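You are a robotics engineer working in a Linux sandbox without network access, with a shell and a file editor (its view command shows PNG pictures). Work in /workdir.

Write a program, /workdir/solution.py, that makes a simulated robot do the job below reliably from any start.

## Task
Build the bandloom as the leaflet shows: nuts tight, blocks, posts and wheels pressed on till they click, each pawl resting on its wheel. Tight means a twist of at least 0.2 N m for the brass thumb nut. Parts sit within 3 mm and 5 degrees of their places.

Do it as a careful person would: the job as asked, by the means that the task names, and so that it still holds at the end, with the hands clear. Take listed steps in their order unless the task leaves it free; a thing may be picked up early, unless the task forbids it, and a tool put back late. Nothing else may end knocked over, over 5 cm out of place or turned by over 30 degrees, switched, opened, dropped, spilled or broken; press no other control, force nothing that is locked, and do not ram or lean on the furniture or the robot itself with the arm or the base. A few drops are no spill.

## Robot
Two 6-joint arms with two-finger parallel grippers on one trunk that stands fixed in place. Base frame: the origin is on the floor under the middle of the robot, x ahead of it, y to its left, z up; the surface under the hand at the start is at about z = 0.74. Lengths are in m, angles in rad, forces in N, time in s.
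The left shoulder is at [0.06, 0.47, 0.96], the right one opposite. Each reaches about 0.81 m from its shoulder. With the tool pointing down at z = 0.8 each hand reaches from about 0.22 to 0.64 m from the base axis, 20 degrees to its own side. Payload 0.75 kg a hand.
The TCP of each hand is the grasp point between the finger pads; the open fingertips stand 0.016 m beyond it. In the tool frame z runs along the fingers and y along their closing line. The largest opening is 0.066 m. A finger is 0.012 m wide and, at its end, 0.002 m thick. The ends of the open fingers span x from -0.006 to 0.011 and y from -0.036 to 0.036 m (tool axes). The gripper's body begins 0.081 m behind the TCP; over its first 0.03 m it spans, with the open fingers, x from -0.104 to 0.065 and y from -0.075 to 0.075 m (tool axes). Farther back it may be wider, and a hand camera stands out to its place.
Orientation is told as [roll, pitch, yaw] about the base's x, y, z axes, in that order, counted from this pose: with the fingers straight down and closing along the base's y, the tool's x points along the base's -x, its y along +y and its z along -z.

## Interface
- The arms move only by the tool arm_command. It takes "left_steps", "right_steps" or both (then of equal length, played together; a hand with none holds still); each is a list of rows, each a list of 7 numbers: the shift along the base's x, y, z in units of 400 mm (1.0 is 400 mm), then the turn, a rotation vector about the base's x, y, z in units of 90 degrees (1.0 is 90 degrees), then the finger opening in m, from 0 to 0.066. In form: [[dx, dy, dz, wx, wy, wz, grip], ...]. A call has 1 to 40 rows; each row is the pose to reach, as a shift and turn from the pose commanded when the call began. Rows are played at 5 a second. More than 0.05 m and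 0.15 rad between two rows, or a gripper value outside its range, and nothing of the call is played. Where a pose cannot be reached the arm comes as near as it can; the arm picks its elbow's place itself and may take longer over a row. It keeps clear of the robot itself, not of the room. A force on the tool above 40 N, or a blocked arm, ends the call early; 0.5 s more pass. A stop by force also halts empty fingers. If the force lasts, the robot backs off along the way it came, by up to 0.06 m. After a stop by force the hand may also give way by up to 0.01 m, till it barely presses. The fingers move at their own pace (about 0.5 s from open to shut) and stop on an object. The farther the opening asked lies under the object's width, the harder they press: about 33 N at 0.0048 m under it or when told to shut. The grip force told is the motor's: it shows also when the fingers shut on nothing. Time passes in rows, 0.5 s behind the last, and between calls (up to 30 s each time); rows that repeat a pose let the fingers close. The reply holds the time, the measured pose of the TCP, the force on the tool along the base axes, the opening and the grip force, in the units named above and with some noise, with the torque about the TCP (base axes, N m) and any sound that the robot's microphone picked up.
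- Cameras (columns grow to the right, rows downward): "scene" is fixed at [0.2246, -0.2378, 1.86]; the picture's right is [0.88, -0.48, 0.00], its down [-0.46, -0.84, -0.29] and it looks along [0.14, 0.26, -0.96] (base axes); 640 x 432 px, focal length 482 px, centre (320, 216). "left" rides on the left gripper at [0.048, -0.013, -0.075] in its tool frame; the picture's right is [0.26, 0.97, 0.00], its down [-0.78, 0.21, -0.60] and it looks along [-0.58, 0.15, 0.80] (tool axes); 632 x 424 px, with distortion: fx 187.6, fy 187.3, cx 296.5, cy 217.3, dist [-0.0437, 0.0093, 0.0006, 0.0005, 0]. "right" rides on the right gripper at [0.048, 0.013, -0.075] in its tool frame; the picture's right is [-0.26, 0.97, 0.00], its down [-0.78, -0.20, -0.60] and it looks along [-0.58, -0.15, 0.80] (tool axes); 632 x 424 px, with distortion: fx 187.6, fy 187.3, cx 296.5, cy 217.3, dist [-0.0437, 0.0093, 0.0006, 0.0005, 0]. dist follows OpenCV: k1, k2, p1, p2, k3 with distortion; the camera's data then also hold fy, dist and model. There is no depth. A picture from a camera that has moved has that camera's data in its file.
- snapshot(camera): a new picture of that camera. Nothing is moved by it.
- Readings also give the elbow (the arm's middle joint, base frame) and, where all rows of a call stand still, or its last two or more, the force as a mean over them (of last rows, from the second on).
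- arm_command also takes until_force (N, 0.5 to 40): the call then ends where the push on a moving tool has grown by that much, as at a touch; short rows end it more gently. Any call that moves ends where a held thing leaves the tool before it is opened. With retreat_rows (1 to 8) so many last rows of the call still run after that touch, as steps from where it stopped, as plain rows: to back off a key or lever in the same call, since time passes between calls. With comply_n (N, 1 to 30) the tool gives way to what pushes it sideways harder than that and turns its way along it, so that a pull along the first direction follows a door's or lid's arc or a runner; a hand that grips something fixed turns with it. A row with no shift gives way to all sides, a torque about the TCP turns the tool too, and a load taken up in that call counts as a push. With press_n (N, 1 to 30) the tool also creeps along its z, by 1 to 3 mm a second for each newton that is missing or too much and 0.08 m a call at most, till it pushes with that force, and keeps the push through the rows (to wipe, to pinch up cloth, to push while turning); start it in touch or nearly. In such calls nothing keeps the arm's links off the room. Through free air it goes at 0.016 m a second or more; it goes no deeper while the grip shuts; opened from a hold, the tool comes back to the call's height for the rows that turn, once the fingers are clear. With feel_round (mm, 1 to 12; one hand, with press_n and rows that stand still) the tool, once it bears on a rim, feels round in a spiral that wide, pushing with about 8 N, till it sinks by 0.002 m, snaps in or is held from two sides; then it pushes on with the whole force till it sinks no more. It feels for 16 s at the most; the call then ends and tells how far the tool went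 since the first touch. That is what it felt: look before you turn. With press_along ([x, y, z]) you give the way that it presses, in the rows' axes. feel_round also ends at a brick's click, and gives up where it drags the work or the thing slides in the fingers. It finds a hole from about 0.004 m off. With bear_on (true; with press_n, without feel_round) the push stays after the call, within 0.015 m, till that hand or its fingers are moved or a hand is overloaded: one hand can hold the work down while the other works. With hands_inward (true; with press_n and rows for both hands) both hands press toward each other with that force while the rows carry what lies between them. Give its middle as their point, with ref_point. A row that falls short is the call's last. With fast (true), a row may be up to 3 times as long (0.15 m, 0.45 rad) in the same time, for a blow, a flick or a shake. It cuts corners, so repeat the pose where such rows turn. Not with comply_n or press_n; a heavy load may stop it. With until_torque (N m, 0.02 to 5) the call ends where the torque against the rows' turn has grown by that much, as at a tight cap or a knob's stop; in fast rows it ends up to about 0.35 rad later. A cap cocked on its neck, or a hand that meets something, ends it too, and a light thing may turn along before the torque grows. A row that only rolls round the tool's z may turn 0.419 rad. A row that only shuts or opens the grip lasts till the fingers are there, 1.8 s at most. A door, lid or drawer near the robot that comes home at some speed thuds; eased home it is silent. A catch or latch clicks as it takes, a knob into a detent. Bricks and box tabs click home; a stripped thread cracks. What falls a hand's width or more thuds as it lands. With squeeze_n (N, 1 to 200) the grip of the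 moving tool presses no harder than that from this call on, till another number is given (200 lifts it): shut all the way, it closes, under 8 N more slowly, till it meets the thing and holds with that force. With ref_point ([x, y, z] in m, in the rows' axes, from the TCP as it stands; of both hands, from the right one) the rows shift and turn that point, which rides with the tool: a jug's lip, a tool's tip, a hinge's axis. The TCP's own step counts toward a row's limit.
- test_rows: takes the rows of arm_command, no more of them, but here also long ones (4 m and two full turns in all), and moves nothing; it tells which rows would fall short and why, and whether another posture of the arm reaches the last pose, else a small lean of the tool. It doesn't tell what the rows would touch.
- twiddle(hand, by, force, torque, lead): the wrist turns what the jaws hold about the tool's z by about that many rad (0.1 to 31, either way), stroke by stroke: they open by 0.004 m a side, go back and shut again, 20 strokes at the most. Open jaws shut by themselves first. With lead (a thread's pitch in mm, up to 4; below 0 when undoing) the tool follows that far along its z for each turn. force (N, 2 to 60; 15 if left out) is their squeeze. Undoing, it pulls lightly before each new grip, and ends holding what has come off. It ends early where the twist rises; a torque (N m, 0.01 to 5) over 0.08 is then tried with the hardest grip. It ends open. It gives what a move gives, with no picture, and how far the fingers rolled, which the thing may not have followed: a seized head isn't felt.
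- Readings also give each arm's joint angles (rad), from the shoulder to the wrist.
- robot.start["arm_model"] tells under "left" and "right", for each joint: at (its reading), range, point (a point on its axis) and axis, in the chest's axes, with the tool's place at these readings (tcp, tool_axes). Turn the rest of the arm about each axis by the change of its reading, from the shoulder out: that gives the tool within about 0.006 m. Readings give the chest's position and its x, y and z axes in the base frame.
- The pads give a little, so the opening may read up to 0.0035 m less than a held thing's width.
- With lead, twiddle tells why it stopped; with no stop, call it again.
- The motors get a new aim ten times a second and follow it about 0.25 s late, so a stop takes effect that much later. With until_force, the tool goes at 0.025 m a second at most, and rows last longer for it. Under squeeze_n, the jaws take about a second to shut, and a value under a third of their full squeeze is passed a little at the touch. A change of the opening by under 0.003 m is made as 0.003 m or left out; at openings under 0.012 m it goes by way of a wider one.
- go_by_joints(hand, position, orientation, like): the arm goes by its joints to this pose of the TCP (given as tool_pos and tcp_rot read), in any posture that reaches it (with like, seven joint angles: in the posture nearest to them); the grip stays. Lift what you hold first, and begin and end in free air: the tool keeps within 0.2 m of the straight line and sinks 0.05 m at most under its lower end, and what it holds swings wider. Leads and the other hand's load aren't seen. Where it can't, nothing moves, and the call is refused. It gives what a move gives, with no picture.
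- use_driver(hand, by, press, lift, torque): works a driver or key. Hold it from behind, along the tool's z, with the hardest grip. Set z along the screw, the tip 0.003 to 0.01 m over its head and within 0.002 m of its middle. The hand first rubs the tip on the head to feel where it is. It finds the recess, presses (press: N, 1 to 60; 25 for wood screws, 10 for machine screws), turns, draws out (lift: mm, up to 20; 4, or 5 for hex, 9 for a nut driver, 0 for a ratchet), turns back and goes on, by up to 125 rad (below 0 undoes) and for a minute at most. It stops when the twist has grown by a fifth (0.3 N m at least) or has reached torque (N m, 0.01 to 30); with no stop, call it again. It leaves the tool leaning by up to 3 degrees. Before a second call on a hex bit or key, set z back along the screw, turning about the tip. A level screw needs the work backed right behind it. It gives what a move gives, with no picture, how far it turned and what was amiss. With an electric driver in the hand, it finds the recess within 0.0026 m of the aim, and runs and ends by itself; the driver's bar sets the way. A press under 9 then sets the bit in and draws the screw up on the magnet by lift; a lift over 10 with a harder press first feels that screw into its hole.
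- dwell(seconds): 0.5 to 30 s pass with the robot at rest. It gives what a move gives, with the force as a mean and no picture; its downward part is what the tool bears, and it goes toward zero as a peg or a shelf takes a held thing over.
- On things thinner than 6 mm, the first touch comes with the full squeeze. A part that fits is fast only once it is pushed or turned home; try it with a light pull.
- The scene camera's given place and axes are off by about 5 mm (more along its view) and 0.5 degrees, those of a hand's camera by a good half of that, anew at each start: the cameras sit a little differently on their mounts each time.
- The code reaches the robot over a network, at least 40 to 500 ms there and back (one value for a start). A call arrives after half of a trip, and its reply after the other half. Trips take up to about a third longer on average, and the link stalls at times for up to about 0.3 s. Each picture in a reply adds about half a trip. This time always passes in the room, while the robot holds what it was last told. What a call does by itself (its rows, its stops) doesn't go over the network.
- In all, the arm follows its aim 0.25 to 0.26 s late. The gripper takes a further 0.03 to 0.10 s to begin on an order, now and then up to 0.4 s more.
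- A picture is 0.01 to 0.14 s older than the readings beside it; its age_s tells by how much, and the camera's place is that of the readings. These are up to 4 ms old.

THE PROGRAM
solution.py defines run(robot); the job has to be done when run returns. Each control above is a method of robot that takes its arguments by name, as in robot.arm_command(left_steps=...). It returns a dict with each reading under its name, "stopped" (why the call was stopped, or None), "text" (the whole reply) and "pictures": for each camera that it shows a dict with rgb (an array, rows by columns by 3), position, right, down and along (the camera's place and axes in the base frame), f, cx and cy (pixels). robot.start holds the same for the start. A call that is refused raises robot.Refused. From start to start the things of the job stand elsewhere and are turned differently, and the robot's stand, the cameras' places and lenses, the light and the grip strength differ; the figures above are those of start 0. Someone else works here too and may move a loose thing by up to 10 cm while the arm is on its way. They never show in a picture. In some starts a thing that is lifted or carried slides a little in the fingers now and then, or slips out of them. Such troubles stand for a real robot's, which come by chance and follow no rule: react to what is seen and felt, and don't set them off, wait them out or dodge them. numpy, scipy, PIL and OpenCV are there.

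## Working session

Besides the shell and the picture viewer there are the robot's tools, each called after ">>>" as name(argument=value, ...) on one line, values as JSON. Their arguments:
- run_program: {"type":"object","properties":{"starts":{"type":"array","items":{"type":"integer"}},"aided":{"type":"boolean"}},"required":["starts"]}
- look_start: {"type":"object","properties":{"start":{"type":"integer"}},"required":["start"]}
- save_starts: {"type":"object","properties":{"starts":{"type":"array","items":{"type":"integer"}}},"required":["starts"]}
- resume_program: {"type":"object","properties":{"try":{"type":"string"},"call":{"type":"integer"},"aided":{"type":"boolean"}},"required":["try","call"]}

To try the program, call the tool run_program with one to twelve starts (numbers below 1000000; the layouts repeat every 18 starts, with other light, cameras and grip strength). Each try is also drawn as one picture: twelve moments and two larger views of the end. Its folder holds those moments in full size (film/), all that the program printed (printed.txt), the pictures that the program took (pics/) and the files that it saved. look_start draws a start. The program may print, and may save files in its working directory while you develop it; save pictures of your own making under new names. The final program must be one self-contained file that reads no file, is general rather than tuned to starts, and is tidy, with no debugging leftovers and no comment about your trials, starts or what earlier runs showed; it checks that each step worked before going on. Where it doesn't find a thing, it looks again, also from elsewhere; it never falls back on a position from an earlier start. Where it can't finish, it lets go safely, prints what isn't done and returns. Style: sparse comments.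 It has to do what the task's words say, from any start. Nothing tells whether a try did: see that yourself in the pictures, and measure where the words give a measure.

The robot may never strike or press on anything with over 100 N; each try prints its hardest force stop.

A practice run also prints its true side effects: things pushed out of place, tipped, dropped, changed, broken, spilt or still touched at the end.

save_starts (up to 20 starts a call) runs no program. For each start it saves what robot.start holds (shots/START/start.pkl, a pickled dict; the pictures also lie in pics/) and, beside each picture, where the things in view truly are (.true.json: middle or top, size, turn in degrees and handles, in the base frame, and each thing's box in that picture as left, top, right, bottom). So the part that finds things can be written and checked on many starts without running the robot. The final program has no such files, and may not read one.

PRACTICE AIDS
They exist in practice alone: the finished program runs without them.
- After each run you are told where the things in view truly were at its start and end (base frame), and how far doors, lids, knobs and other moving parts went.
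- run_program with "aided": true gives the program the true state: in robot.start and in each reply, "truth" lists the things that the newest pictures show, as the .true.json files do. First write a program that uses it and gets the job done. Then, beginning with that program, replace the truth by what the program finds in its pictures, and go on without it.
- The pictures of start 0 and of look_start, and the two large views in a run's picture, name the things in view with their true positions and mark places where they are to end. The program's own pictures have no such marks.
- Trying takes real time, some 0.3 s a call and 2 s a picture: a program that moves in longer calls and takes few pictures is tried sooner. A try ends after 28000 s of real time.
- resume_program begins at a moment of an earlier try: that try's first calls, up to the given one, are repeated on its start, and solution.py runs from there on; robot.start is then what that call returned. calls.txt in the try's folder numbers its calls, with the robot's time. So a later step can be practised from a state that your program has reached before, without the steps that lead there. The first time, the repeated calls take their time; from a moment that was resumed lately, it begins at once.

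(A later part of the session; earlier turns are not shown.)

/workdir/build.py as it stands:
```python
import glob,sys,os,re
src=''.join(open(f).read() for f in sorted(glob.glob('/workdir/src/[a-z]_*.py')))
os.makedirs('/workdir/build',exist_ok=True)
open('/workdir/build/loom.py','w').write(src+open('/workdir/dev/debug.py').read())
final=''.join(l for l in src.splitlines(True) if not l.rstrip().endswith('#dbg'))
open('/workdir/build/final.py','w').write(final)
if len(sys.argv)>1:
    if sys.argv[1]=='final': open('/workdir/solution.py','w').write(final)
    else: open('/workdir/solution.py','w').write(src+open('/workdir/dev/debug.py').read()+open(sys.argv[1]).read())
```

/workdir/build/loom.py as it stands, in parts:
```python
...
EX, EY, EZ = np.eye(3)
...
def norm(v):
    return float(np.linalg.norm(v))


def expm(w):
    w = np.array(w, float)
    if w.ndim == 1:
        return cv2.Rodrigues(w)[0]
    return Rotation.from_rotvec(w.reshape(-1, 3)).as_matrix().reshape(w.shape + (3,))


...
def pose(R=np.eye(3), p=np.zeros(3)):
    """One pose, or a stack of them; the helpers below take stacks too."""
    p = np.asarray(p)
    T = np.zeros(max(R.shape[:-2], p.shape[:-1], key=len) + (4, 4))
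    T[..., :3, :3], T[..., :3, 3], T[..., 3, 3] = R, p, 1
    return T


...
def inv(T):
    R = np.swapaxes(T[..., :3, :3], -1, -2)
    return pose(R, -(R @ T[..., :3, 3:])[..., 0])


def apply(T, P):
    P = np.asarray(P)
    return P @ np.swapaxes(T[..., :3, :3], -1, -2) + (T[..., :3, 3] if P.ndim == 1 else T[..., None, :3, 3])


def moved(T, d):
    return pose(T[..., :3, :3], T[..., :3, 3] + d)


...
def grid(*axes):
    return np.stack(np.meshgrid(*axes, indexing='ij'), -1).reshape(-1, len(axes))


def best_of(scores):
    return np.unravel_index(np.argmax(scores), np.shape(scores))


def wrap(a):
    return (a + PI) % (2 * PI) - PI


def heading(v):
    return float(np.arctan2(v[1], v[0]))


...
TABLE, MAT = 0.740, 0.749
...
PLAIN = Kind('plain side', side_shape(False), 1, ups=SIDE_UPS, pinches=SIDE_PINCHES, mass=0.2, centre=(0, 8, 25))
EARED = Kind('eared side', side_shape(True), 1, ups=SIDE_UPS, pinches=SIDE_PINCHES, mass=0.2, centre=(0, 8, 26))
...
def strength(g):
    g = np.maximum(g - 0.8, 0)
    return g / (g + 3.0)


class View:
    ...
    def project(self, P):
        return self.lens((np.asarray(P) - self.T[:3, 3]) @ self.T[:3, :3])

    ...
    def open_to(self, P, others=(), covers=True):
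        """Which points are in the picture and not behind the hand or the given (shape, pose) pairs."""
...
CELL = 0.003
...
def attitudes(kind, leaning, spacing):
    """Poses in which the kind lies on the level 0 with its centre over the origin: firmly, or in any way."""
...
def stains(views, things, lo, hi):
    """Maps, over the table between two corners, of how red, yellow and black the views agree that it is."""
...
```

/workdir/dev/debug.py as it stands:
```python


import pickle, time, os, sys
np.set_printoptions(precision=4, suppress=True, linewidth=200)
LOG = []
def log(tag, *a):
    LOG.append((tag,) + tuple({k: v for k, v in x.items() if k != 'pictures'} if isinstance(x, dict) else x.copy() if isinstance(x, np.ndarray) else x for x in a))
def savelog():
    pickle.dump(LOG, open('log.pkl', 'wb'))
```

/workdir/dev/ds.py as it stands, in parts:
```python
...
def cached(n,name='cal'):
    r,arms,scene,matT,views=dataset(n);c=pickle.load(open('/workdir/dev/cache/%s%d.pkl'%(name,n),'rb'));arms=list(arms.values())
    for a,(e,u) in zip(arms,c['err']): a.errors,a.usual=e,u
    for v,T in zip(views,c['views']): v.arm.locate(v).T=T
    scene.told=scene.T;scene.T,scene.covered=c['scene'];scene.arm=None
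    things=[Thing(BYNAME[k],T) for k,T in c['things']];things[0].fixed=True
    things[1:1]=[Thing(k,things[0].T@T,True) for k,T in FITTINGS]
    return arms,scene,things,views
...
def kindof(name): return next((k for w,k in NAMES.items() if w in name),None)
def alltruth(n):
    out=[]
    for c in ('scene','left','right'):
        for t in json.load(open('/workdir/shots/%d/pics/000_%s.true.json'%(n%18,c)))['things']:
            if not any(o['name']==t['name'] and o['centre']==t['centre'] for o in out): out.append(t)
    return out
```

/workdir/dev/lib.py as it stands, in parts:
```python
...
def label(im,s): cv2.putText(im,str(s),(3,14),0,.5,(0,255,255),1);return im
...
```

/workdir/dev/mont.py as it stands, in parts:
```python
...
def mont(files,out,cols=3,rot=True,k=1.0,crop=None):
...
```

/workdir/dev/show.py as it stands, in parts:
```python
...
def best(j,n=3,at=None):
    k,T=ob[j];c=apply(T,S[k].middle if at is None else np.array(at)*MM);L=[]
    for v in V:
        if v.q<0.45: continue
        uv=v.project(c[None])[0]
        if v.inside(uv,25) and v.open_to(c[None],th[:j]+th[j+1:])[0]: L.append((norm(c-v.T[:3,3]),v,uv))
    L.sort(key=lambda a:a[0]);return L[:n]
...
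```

```bash
cd /workdir; cat dev/x_survey.py dev/t_cal.py dev/t_cal2.py dev/t_find0.py dev/t_find1.py dev/t_col.py
```

```text
LEANS = np.array([(0, 0)] + [(t * np.cos(a), t * np.sin(a)) for t in (0.3, 0.6, 0.85) for a in np.arange(8) * PI / 4])
ATT = (expm(np.c_[LEANS, np.zeros(len(LEANS))])[:, None] @ ROUND[::2, :3, :3] @ DOWN).reshape(-1, 3, 3)
def run(robot):
    arms = [Arm(robot, s) for s in ('left', 'right')]
    park = {a.side: a.joints(pose(DOWN, (0.25, 0.5 * a.sign, 1.1))) for a in arms}
    for a in sorted(arms, key=lambda a: -abs(a.tool()[1, 3])): a.go_by_joints(park[a.side])
    v = scene = View(robot.snapshot(camera='scene')['pictures']['scene'])
    G=grid(np.arange(.38,.63,.06),np.arange(-.14,.3,.06),np.arange(-.3,.31,.02))
    P=SHEET.resting(EZ,G[:,2],G[:,:2],TABLE);S=grid(np.arange(-.03,.031,.006),np.arange(-.03,.031,.006),[0])
    s,l=edge_scores(v,SHEET.shape,P,S,2,100);i,j=np.unravel_index(s.argmax(),s.shape);mat=Thing(SHEET,moved(P[i],S[j]))
    adjust([(v,mat)],[[mat]],spread((.02,.02,1e-4,1e-4,1e-4,.05)),(3,2,1.5,1));v.maps={}
    pts = np.concatenate([apply(T, s.corners) for s, T in hand_solids(np.eye(4), WIDEST)])
    views = []
    rng = np.random.default_rng(0)
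    G = grid(np.arange(-.21, .24, .04), np.arange(-.53, .58, .04), [0.005]); spots = apply(mat.T, G).astype(np.float32)
    got = np.zeros(len(G))
    for phase, n in ((0, 6), (1, 5)):
      for a in arms:
        eye = View(robot.start['pictures'][a.side]); eye.T = a.eye(); eye.cover(hand_solids(np.eye(4), WIDEST)[1:])
        R = ATT[rng.integers(len(ATT), size=5000)]
        xy = rng.uniform((.26, -.03), (.66, .68), (len(R), 2)) if a.sign > 0 else rng.uniform((.26, -.48), (.66, .08), (len(R), 2))
        low = np.where((phase == 1) & (xy[:, 1] < mat.T[1, 3] + .05), .845, .875)
        T = pose(R, np.c_[xy, low - (pts @ np.swapaxes(R, 1, 2))[..., 2].min(1)])
        q = a.joints(T); ok = (slack(q) > .08) & (apply(T, pts)[..., 0].max(1) < .69) & (apply(T, pts)[..., 0].min(1) > .2)
        q, T, low = q[ok][:1200], T[ok][:1200] @ a.eye(), low[ok][:1200]
        X = apply(inv(T).astype(np.float32), spots); uv = eye.lens(X); d = np.linalg.norm(X, axis=2)
        seen = ((uv > 12) & (uv < eye.size - 12)).all(-1) & ~eye.covered.ravel()[eye.cells(uv)] & (X[..., 2] > .4 * d)
        quality = seen * (T[:, 2:3, 3] - MAT) / d * (0.2 / d) ** 2
        need = np.ones(len(G)) if phase == 0 else np.where((G[:, 1] < -.12) | (G[:, 0] < -.07), 1, .3)
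        if phase == 0: got = np.zeros(len(G)); need = (abs(G[:, 0]) < .18) * np.where(abs(G[:, 1]) < .43, 1, .3)
        done, picks = [], []
        for k in range(n + (2 * a.sign * -1 if phase else 0)):
            gain = (need * (np.exp(-got) - np.exp(-got - quality))).sum(1)
            novel = np.min([np.linalg.norm((q - s) * (1, 1, 1, 1, 1.3, .5), axis=1) for s in done], 0) if done else 1
            i = np.argmax(gain * np.minimum(novel, 1.5) ** (1 if phase == 0 else .3)); got += quality[i]; done.append(q[i]); picks.append(i)
        if phase == 0: total = got.copy() if a is arms[0] else total + got; got = total
        k = 0
        while picks:
            i = min(picks, key=lambda i: abs(q[i] - a.q).max()); picks.remove(i)
            qs = a.q + np.linspace(0, 1, 21)[:, None] * (q[i] - a.q)
            H = apply(a.tool(qs), pts)
            dip = .875 - H[3:-3, :, 2].min()
            path = [q[i]]
            if dip > 0: path = [a.joints(moved(a.tool(qs[j]), (-max(0, H[..., 0].max() - .68), 0, dip + .01))) for j in (4, 10, 16)] + path
            a.glide(path, grip=(0.066 if phase or k not in (1, 4) else 0.02)); k += 1
            v = a.snapshot(); v.arm = a.side; v.phase = phase; views.append(v)
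        a.glide([a.joints(moved(a.tool(), (-.02, 0, .06))), park[a.side]])
    pickle.dump(dict(start={k: x for k, x in robot.start.items()}, scene=scene.__dict__, mat=mat.T, views=[v.__dict__ for v in views]), open('data.pkl', 'wb'))
    savelog()
from ds import *
def first(n):
    r,arms,scene,matT,views=dataset(n);scene.told=scene.T
    arms=list(arms.values())
    for a in arms:
        q=a.joints(pose(DOWN, (0.25, 0.5 * a.sign, 1.1)));F=a.frames(q)
        scene.cover(hand_solids(F[3],WIDEST)+[(FOREARM,F[1]),(UPPER_ARM,F[0])],6)
    mat=find_slab(scene,SHEET,TABLE,(.5,.1),(.12,.22),(-.24,.24),(-1.5,0,-1.5),.18)
    fit=[Thing(k,mat.T@T,True) for k,T in FITTINGS]
    base=find_slab(scene,PLATE,MAT,mat.T[:2,3],(.1,.16),(0,PI),(0,4,0))
    return arms,scene,mat,fit,base,views
if __name__=='__main__':
  ims=[]
  for n in range(18):
    t0=time.process_time()
    arms,scene,mat,fit,base,views=first(n);print(n,'%.1f'%(time.process_time()-t0),mat.T[:2,3],base.T[:2,3],np.degrees([heading(mat.T[:3,0]),heading(base.T[:3,0])]))
    ims.append(label(overlay(scene,[mat,base]+fit,.7,flip=False),n))
  mont(ims,'/tmp/a.png',4)
from t_cal import *
#('plate',Shape(3).box(-152, 152, -115.5, 115.5, -13.3, 0))
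def second(n,nv=12,verbose=True):
    t0=time.process_time()
    arms,scene,mat,fit,base,views=first(n)
    for a in arms:
        own=[v for v in views if v.arm is a]
        fit_mount(a,own[:6]);[a.locate(v) for v in own];align_roughly(a,[v for v in own if v in views[:nv]],scene,mat,base)
        for v in own: v.T=a.camera(v.q)
    t1=time.process_time()
    plate=Thing(PLATE,base.T);sc=[plate]+fit
    use=views[:nv]
    calibrate(arms,use,scene,[[mat],[plate]],sc,(9,8,7,6,5,4))
    for v in views: v.T=v.arm.camera(v.q)
    calibrate(arms,use,scene,[[mat],[plate]],sc,(4,3,3,2,2,1.5))
    sc=[]
    for T in plate.T@HALF_TURN:
        b=Thing(BASE,T);f=adjust([(v,b) for v in use],[[b]],spread((1e-5,1e-5)),(1.5,),fit)[2];sc.append((f[:,0]*f[:,1]).sum()/f[:,0].sum())
    base=Thing(BASE,(plate.T@HALF_TURN)[np.argmax(sc)])
    for v in views[nv:]: v.T=v.arm.camera(v.q)
    f=calibrate(arms,views,scene,[[mat],[base]],[base]+fit,(3,2,2,1.5,1.2,1)).reshape(len(views)+1,-1,2)
    t2=time.process_time()
    res=np.array([diff(v.T,v.arm.camera(v.q)) for v in views])
    tr=[t for t in truth(n) if 'base' in t['name']]
    if verbose: print(n,'t %.1f %.1f'%(t1-t0,t2-t1),np.round(sc,2),((base.T[:2,3]-tr[0]['centre'][:2])*1e3).round(),'res',(res.std(0)*1e3).round(1),'fit',' '.join('%d'%(10*x) for x in (f[...,0]*f[...,1]).sum(1)/(f[...,0].sum(1)+1e-9)))
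    return arms,scene,mat,fit,base,views
if __name__=='__main__':
  for n in map(int,sys.argv[1:]):
    arms,scene,mat,fit,base,views=second(n)
    store(n,arms,scene,[mat,base],views)
from ds import *
def level(things,c):
    return MAT if (abs(apply(inv(things[0].T),np.r_[c[:2],0])[:2])<SHEET.shape.hi[:2]).all() else TABLE
def seek(kind,c,views,things,reach=.009,keep=5,tilts=(0,.33),ups=None):
    t0=time.process_time()
    near=[t.solid for t in things if t.kind is not SHEET and norm(t.centre-c)<t.shape.radius+.1]
    bv=best_views(views,c+STAR*min(kind.shape.radius*.6,.02)*(1,1,.4),near,5)
    A=attitudes(kind,kind.ups if ups is None else ups,tilts,.005/kind.shape.radius)
    poses=np.array([kind.resting(u,y,c[:2],MAT) for u,y in A])
    g=np.arange(-reach,reach+1e-4,.003);S=grid(g,g,(-.009,-.0045,0))
    sc=sum(w*edge_scores(v,kind.shape,poses,S,2,40)[0] for v,w in bv)
    t1=time.process_time()
    out=[];j=sc.argmax(1);order=np.argsort(-sc.max(1));tried=[]
    for i in order:
        T=moved(poses[i],S[j[i]])
        if any(norm(diff(kind.nearest(T,U),U)*(1,1,1,.02,.02,.02))<.008 for U in tried): continue
        tried.append(T);th=Thing(kind,T);vs=[v for v,w in bv]
        adjust([(v,th) for v in vs],[[th]],spread((.004,.2)),(3,2.5,2,2,1.5,1.2),things)
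        out.append((fit_of(th,vs,things)[0],sc[i].max(),th))
        if len(out)==keep: break
    out.sort(key=lambda o:-o[0])
    return out,bv,(len(poses),t1-t0,time.process_time()-t1)
def crop(v,th,things,size=150):
    uv=v.project(apply(th.T,th.shape.corners));c=(uv.max(0)+uv.min(0))/2;r=max(np.ptp(uv,axis=0).max()*.65,14)
    im=overlay(v,[th],size/2/r if r>14 else 5,(c[0]-r,c[1]-r,c[0]+r,c[1]+r),scenery=things,gamma=.7)
    return cv2.resize(im,(size,size))
if __name__=='__main__':
  ims=[]
  for n in map(int,sys.argv[1:]):
    arms,scene,things,views=cached(n);tr=alltruth(n);base=things[-1]
    b=[t for t in tr if 'base' in t['name']][0];M=base.T@inv(pose(expm(EZ*np.radians(b['yaw'])),np.r_[b['centre'][:2],base.T[2,3]]))
    for t in tr:
        k=kindof(t['name'])
        if k not in (NUT,PAWL,WHEEL,BOBBIN,BLOCK): continue
        out,bv,tm=seek(k,apply(M,np.array(t['centre'])),views,things)
        print(n,k.name,t['tilt'],round(np.degrees(angle(out[0][2].T[:3,2],EZ))),' '.join('%.2f/%.2f'%o[:2] for o in out),'%d %.2f %.2f'%tm)
        ims+=[label(crop(v,out[0][2],things),'%d %.2f'%(n,out[0][0])) for v,w in bv[:2]]
  mont(ims,'/tmp/a.png',12)
from t_find0 import *
LO,HI=np.array([.25,-.5]),np.array([.75,.72])
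def big(kind,views,scene,things):
    t0=time.process_time();out=[]
    for T in HOLDERS.get(kind,()):
        out.append(refine(th:=Thing(kind,things[0].T@T),best_views(views,th,things,6)[0],things))
    if not out:
        C=by_outline(kind,scene,things,LO,HI,12)
        for T in C:
            c=apply(T,kind.centre);P=np.array([nudged(pose(p=c),np.r_[0,0,0,T[:3,0]*a+EZ*b])@pose(p=-c)@T for a in(0,-.1,.1) for b in(0,-.025,.025)])
            out.append(seek(kind,P,box_of(.009,.003,(-.006,0,.006)),views,things,1))
    out=[o for o in out if o];print(kind.name,' '.join('%.2f'%o.fit for o in out),'%.1f'%(time.process_time()-t0),end=' | ')
    return sorted(out,key=lambda t:-t.fit)[:kind.count]
from loom import seek
if __name__=='__main__':
  for n in map(int,sys.argv[1:]):
    arms,scene,things,views=cached(n);tr=alltruth(n);base=things[-1];print(n,end=' ')
    b=[t for t in tr if 'base' in t['name']][0];M=base.T@inv(pose(expm(EZ*np.radians(b['yaw'])),np.r_[b['centre'][:2],base.T[2,3]]))
    for kind in (HEDDLE,BEAM,PLAIN,EARED):
        things+=big(kind,views+[scene],scene,things)
    print()
    for t in tr:
        k=kindof(t['name'])
        if k in (PLAIN,EARED,HEDDLE): th=[x for x in things if x.kind is k][0];print('   ',k.name,((apply(th.T,k.shape.middle)-apply(M,np.array(t['centre'])))*1e3).round(),t['yaw'],round(np.degrees(heading(th.T[:3,0]))),t['tilt'],round(np.degrees(angle(th.T[:3,2],EZ))),end='')
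    print()
from ds import *
def balance(views,things):
    mat=things[0];P=apply(mat.T,grid(np.arange(-.16,.161,.01),np.arange(-.42,.421,.01),[0]));out={}
    P=P[(abs(apply(inv(things[-1].T),P)[:,:2])>BASE.shape.hi[:2]).any(1)]
    for v in views:
        t=tones(sample(v.rgb,v.project(P)))[v.open_to(P)]
        t=t[(t[:,0]<.3)&(t[:,2]<5.3)]
        v.grey=np.median(t,0) if len(t)>20 else None
    for v in views:
        g=np.median([u.grey for u in views if u.arm is v.arm and u.grey is not None],0);v.white=np.r_[g[:2],g[2] if v.grey is None else v.grey[2]]
def slab(views,things,z,cell=.002):
    mat=things[0];shape=(int(.48/cell),int(1.14/cell))
    P=apply(mat.T,(grid(*map(np.arange,shape),[0])*-cell+(.25,.59,z))).astype(np.float32)
    C=[];W=[]
    for v in views:
        uv=v.project(P);ray=P-v.T[:3,3];d=np.linalg.norm(ray,axis=1);c=sample(v.rgb,uv)
        W.append(v.open_to(P)*(ray@v.T[:3,2]>.4*d)*np.minimum(v.f[0]/d,1200)*(ray[:,2]/d)**2*np.where(c.max(1)>250,.1,1));C.append(tones(c)-v.white)
    C,W=np.array(C),np.array(W);out=[]
    for k in range(3):
        o=np.argsort(C[...,k],0);cw=np.cumsum(np.take_along_axis(W,o,0),0);i=(cw<cw[-1]/2).sum(0).clip(0,len(C)-1)
        out.append(np.take_along_axis(np.take_along_axis(C[...,k],o,0),i[None],0)[0].reshape(shape))
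    return np.stack(out,-1)
if __name__=='__main__':
  ims=[]
  for n in map(int,sys.argv[1:]):
    arms,scene,things,views=cached(n);balance(views+[scene],things);print(n,views[0].white,views[-1].white,scene.white)
    t=slab(views+[scene],things,.007);r=t[...,2]+(t[...,0]+t[...,1])/3;im=np.exp(np.stack([r-t[...,0],r-t[...,1],r],-1))*80
    g=lambda x:cv2.cvtColor(np.clip(x,0,255).astype(np.uint8),cv2.COLOR_GRAY2BGR)
    ims+=[label(np.clip(im,0,255).astype(np.uint8),n),g((t[...,1]-.36*t[...,0])*500+80),g((t[...,0]-2.5*t[...,1])*200+80)]
  mont(ims,'/tmp/a.png',3)
```

View /workdir/pics/leaflet.png

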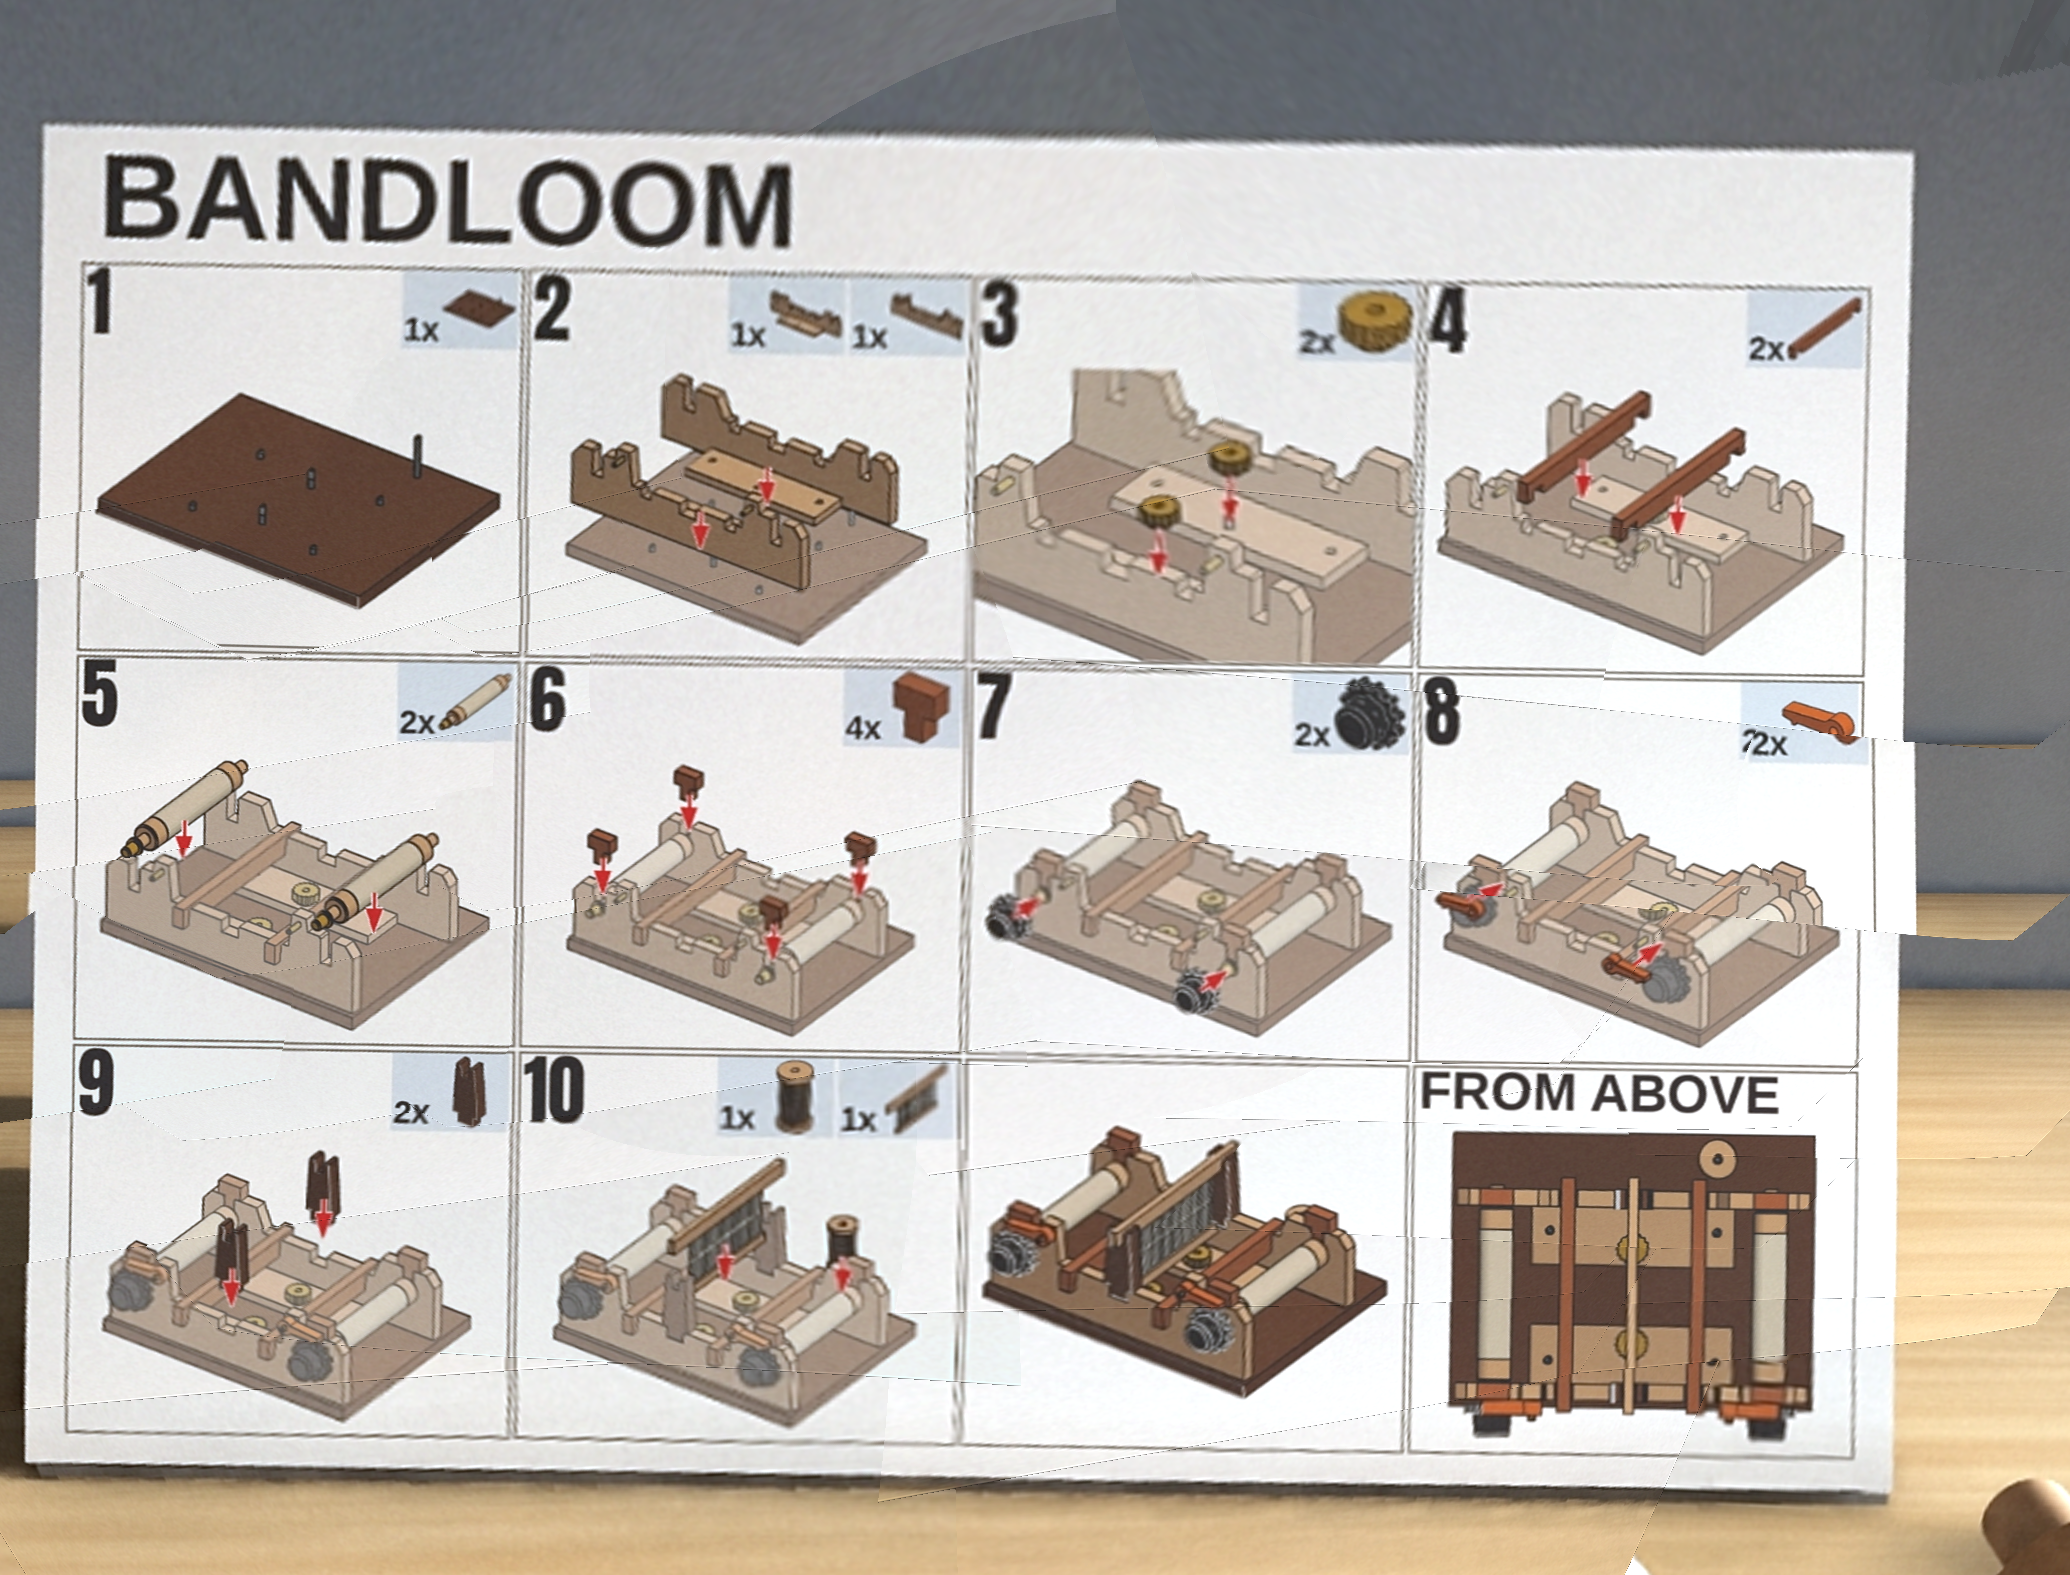

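View /workdir/start0/pics/000_scene.png

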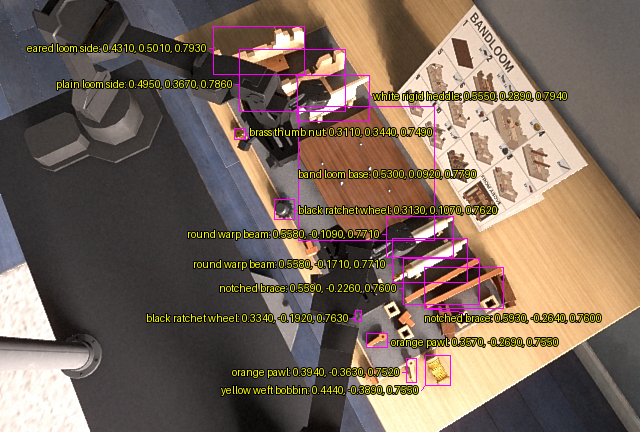

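```bash
cd /workdir; python build.py; cat > dev/t_vol.py <<'EOF'
from t_find0 import *
from loom import seek
LO,HI=np.array([.24,-.56]),np.array([.78,.84])
STEP=.006
def ridges(views,lo,hi,heights):
    xs,ys=(np.arange(a,b,CELL) for a,b in zip(lo,hi))
    ground=grid(xs,ys,[0]).astype(np.float32);out=np.zeros((len(heights),len(xs),len(ys),2),np.float32);total=np.full(out.shape[:3],100,np.float32)
    for v in views:
        tone=cv2.GaussianBlur(np.sqrt(v.rgb.astype(np.float32)+12)*16,(0,0),.8)
        for k,z in enumerate(heights):
            ground[:,2]=z
            coarse=ground.reshape(len(xs),len(ys),3)[1::4,1::4]
            ray=coarse-np.float32(v.T[:3,3]);far=np.linalg.norm(ray,axis=-1)
            w=v.open_to(coarse.reshape(-1,3)).reshape(far.shape)*(ray@v.T[:3,2]>.4*far)*np.minimum(v.f[0]/far,700)*(ray[...,2]/far)**2
            big=cv2.resize(np.dstack([v.project(coarse),w]).astype(np.float32),None,fx=4,fy=4,interpolation=cv2.INTER_LINEAR)
            big=cv2.copyMakeBorder(big,0,4,0,4,cv2.BORDER_REPLICATE)[:len(xs),:len(ys)]
            im=cv2.remap(tone,np.ascontiguousarray(big[...,:2]),None,cv2.INTER_LINEAR)
            gx,gy=cv2.Sobel(im,-1,0,1,scale=1/8),cv2.Sobel(im,-1,1,0,scale=1/8)
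            a,b,c=(cv2.transform(x,np.full((1,3),1/3)) for x in (gx*gx,gy*gy,gx*gy))
            s=big[...,2]*strength(.6*np.sqrt(a+b))/(a+b+1e-6)
            out[k]+=np.dstack([(b-a)*s,-2*c*s]);total[k]+=big[...,2]
    out/=total[...,None]
    return np.array([cv2.GaussianBlur(o,(0,0),.6)-cv2.blur(o,(13,13)) for o in out])
def sweep(kind,vol,lo,heights,count):
    n=int(kind.shape.radius/CELL)+14;pad=np.pad(vol,((0,0),(n,n),(n,n),(0,0)));X,Y=vol.shape[1:3]
    pad=np.ascontiguousarray(np.moveaxis(pad,-1,1))
    s=kind.shape;best=np.full((X,Y),-1,np.float32);arg=np.zeros((X,Y),int);poses=np.concatenate([moved(attitudes(kind,False,.008),z*EZ) for z in (TABLE,MAT)])
    for k,T in enumerate(poses):
        P,t=apply(T,s.P),s.T@T[:3,:3].T
        up=np.maximum(s.N1@T[2,:3],s.N2@T[2,:3])
        w=s.length*s.exposed*~s.smooth*(abs(t[:,2])<.2)*np.where(up>.3,1,.4)
        c=np.cumsum(w);i=np.searchsorted(c,(np.arange(80)+.5)/80*c[-1])
        sc=np.zeros((X,Y),np.float32)
        for (x,y,z),(a,b,_) in zip(P[i],t[i]):
            l=np.argmin(abs(heights-z));u,v=n+int(round(x/CELL)),n+int(round(y/CELL))
            sc=cv2.scaleAdd(pad[l,0,u:u+X,v:v+Y],(a*a-b*b)/80,sc);sc=cv2.scaleAdd(pad[l,1,u:u+X,v:v+Y],2*a*b/80,sc)
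        arg[sc>best]=k;best=np.maximum(best,sc)
    out=[]
    for _ in range(count):
        i,j=best_of(best);out.append((moved(poses[arg[i,j]],np.r_[lo+CELL*np.array([i,j]),0]),best[i,j]));best[max(i-3,0):i+4,max(j-3,0):j+4]=-1
    return out
if __name__=='__main__':
  ims=[]
  for n in map(int,sys.argv[1:]):
    arms,scene,things,views=cached(n);tr=alltruth(n);base=things[-1];print(n,end=' ')
    b=[t for t in tr if 'base' in t['name']][0];M=base.T@inv(pose(expm(EZ*np.radians(b['yaw'])),np.r_[b['centre'][:2],base.T[2,3]]))
    H=np.arange(TABLE,.84,STEP);t0=time.process_time();vol=ridges(views+[scene],LO,HI,H);t1=time.process_time()
    C=sweep(PLAIN,vol,LO,H,10);print('%.1f %.1f'%(t1-t0,time.process_time()-t1),end=' ')
    T=[(kindof(t['name']).name[0],apply(M,np.array(t['centre'])),t['yaw']+np.degrees(heading(M[:3,0]))) for t in tr if kindof(t['name']) in (PLAIN,EARED)]
    for U,s in C:
        c=apply(U,PLAIN.shape.middle);m=[k for k,p,y in T if norm((c-p)[:2])<.02 and abs(wrap(heading(U[:3,0])-np.radians(y)))<.15]
        print('%.2f%s'%(s,m[0] if m else ' '),end=' ')
    print()
    ims+=[label(cv2.cvtColor(np.clip(np.linalg.norm(vol[k],axis=-1)*700,0,255).astype(np.uint8)[::-1,::-1],cv2.COLOR_GRAY2BGR),n) for k in (3,10,14)]
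  mont(ims[:12],'/tmp/a.png',3)
EOF
cd dev; (python t_vol.py 0 1 2 3 4 5 6 7 8 > /tmp/o1 & python t_vol.py 9 10 11 12 13 14 15 16 17 > /tmp/o2; wait; cat /tmp/o1 /tmp/o2)
```

```text
0 1.9 1.1 0.19e 0.15p 0.13  0.12  0.10  0.09  0.09  0.09  0.09  0.09  
1 1.8 1.1 0.19p 0.14  0.11  0.11  0.11e 0.11  0.11  0.10  0.10  0.10  
2 1.6 0.9 0.12p 0.12e 0.11  0.10  0.09p 0.09  0.09  0.09  0.09  0.09  
3 1.8 1.2 0.13p 0.11  0.10  0.10  0.10e 0.10  0.10e 0.10  0.09  0.09  
4 2.0 0.9 0.13p 0.12e 0.12  0.11e 0.11  0.10  0.10  0.10  0.10  0.10  
5 1.5 0.8 0.17p 0.13e 0.12  0.11  0.10  0.10  0.10e 0.10p 0.10  0.10  
6 1.3 0.8 0.16p 0.11  0.10  0.10  0.10  0.09  0.09e 0.09  0.08  0.08  
7 1.4 0.8 0.16p 0.13e 0.12  0.11  0.10  0.10  0.10  0.10  0.10  0.09  
8 1.2 0.8 0.16p 0.12e 0.11  0.10  0.10  0.09  0.09  0.09  0.08  0.08  
9 1.8 1.1 0.17p 0.15e 0.11  0.10  0.09  0.09  0.09  0.09  0.09  0.09  
10 1.7 1.1 0.19p 0.18e 0.13  0.13  0.11  0.11  0.11  0.11  0.11e 0.10  
11 1.7 1.0 0.17e 0.12p 0.10  0.09  0.09  0.08  0.08  0.08  0.08  0.08  
12 1.9 1.0 0.19p 0.12  0.12  0.11  0.11  0.11  0.11  0.10  0.10  0.10  
13 1.6 1.0 0.20e 0.17p 0.17  0.12  0.12  0.11  0.11  0.11e 0.10  0.10  
14 1.7 0.9 0.19e 0.14p 0.13  0.11  0.11  0.11  0.11  0.10  0.10  0.10  
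15 1.4 0.8 0.16e 0.13p 0.11  0.10  0.10  0.09  0.09  0.09  0.08  0.08  
16 1.4 0.8 0.23p 0.16p 0.15  0.14  0.14  0.13  0.13  0.13p 0.13  0.13  
17 1.5 0.9 0.16p 0.14  0.11  0.10e 0.09  0.09  0.09  0.09  0.09  0.09  
```

View /tmp/a.png

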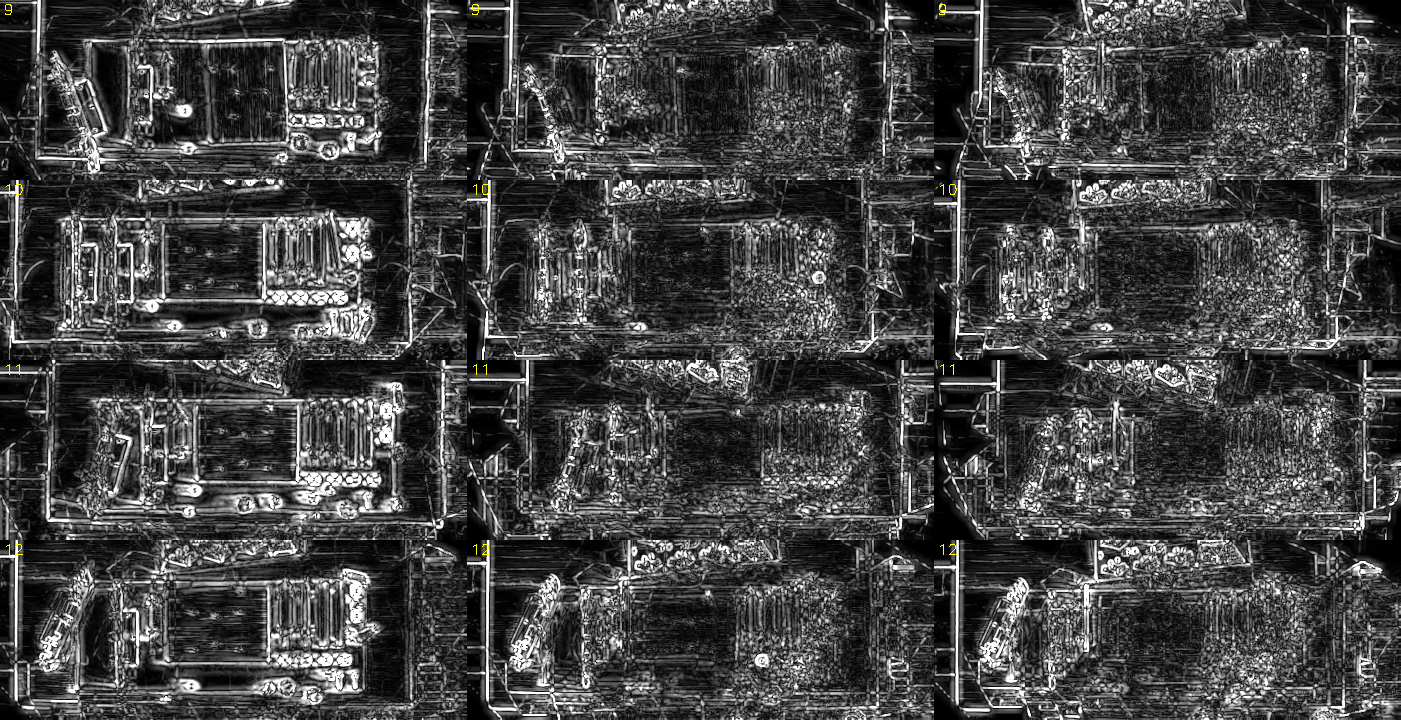

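```bash
cd /workdir/dev; cat > t_col2.py <<'EOF'
from t_find0 import *
from loom import seek
LO,HI=np.array([.24,-.56]),np.array([.78,.84])
if __name__=='__main__':
  ims=[]
  for n in map(int,sys.argv[1:]):
    arms,scene,things,views=cached(n);t0=time.process_time()
    maps=stains(views+[scene],things,LO,HI);t1=time.process_time()
    im=np.clip(np.dstack([maps['black'],maps['yellow'],maps['red']])*255,0,255).astype(np.uint8)
    im=cv2.resize(im[::-1,::-1],None,fx=2,fy=2,interpolation=cv2.INTER_NEAREST)
    ims.append(label(im,n));print(n,t1-t0)
  mont(ims,'/tmp/a.png',2)
EOF
python t_col2.py 0 3 6 9 12 14 16 17
```

```text
0 1.0004336230000002
3 0.9635631910000002
6 1.006380456
9 1.0216604219999996
12 1.0293619349999998
14 1.0294534460000007
16 1.020257882000001
17 1.0410735189999993
```

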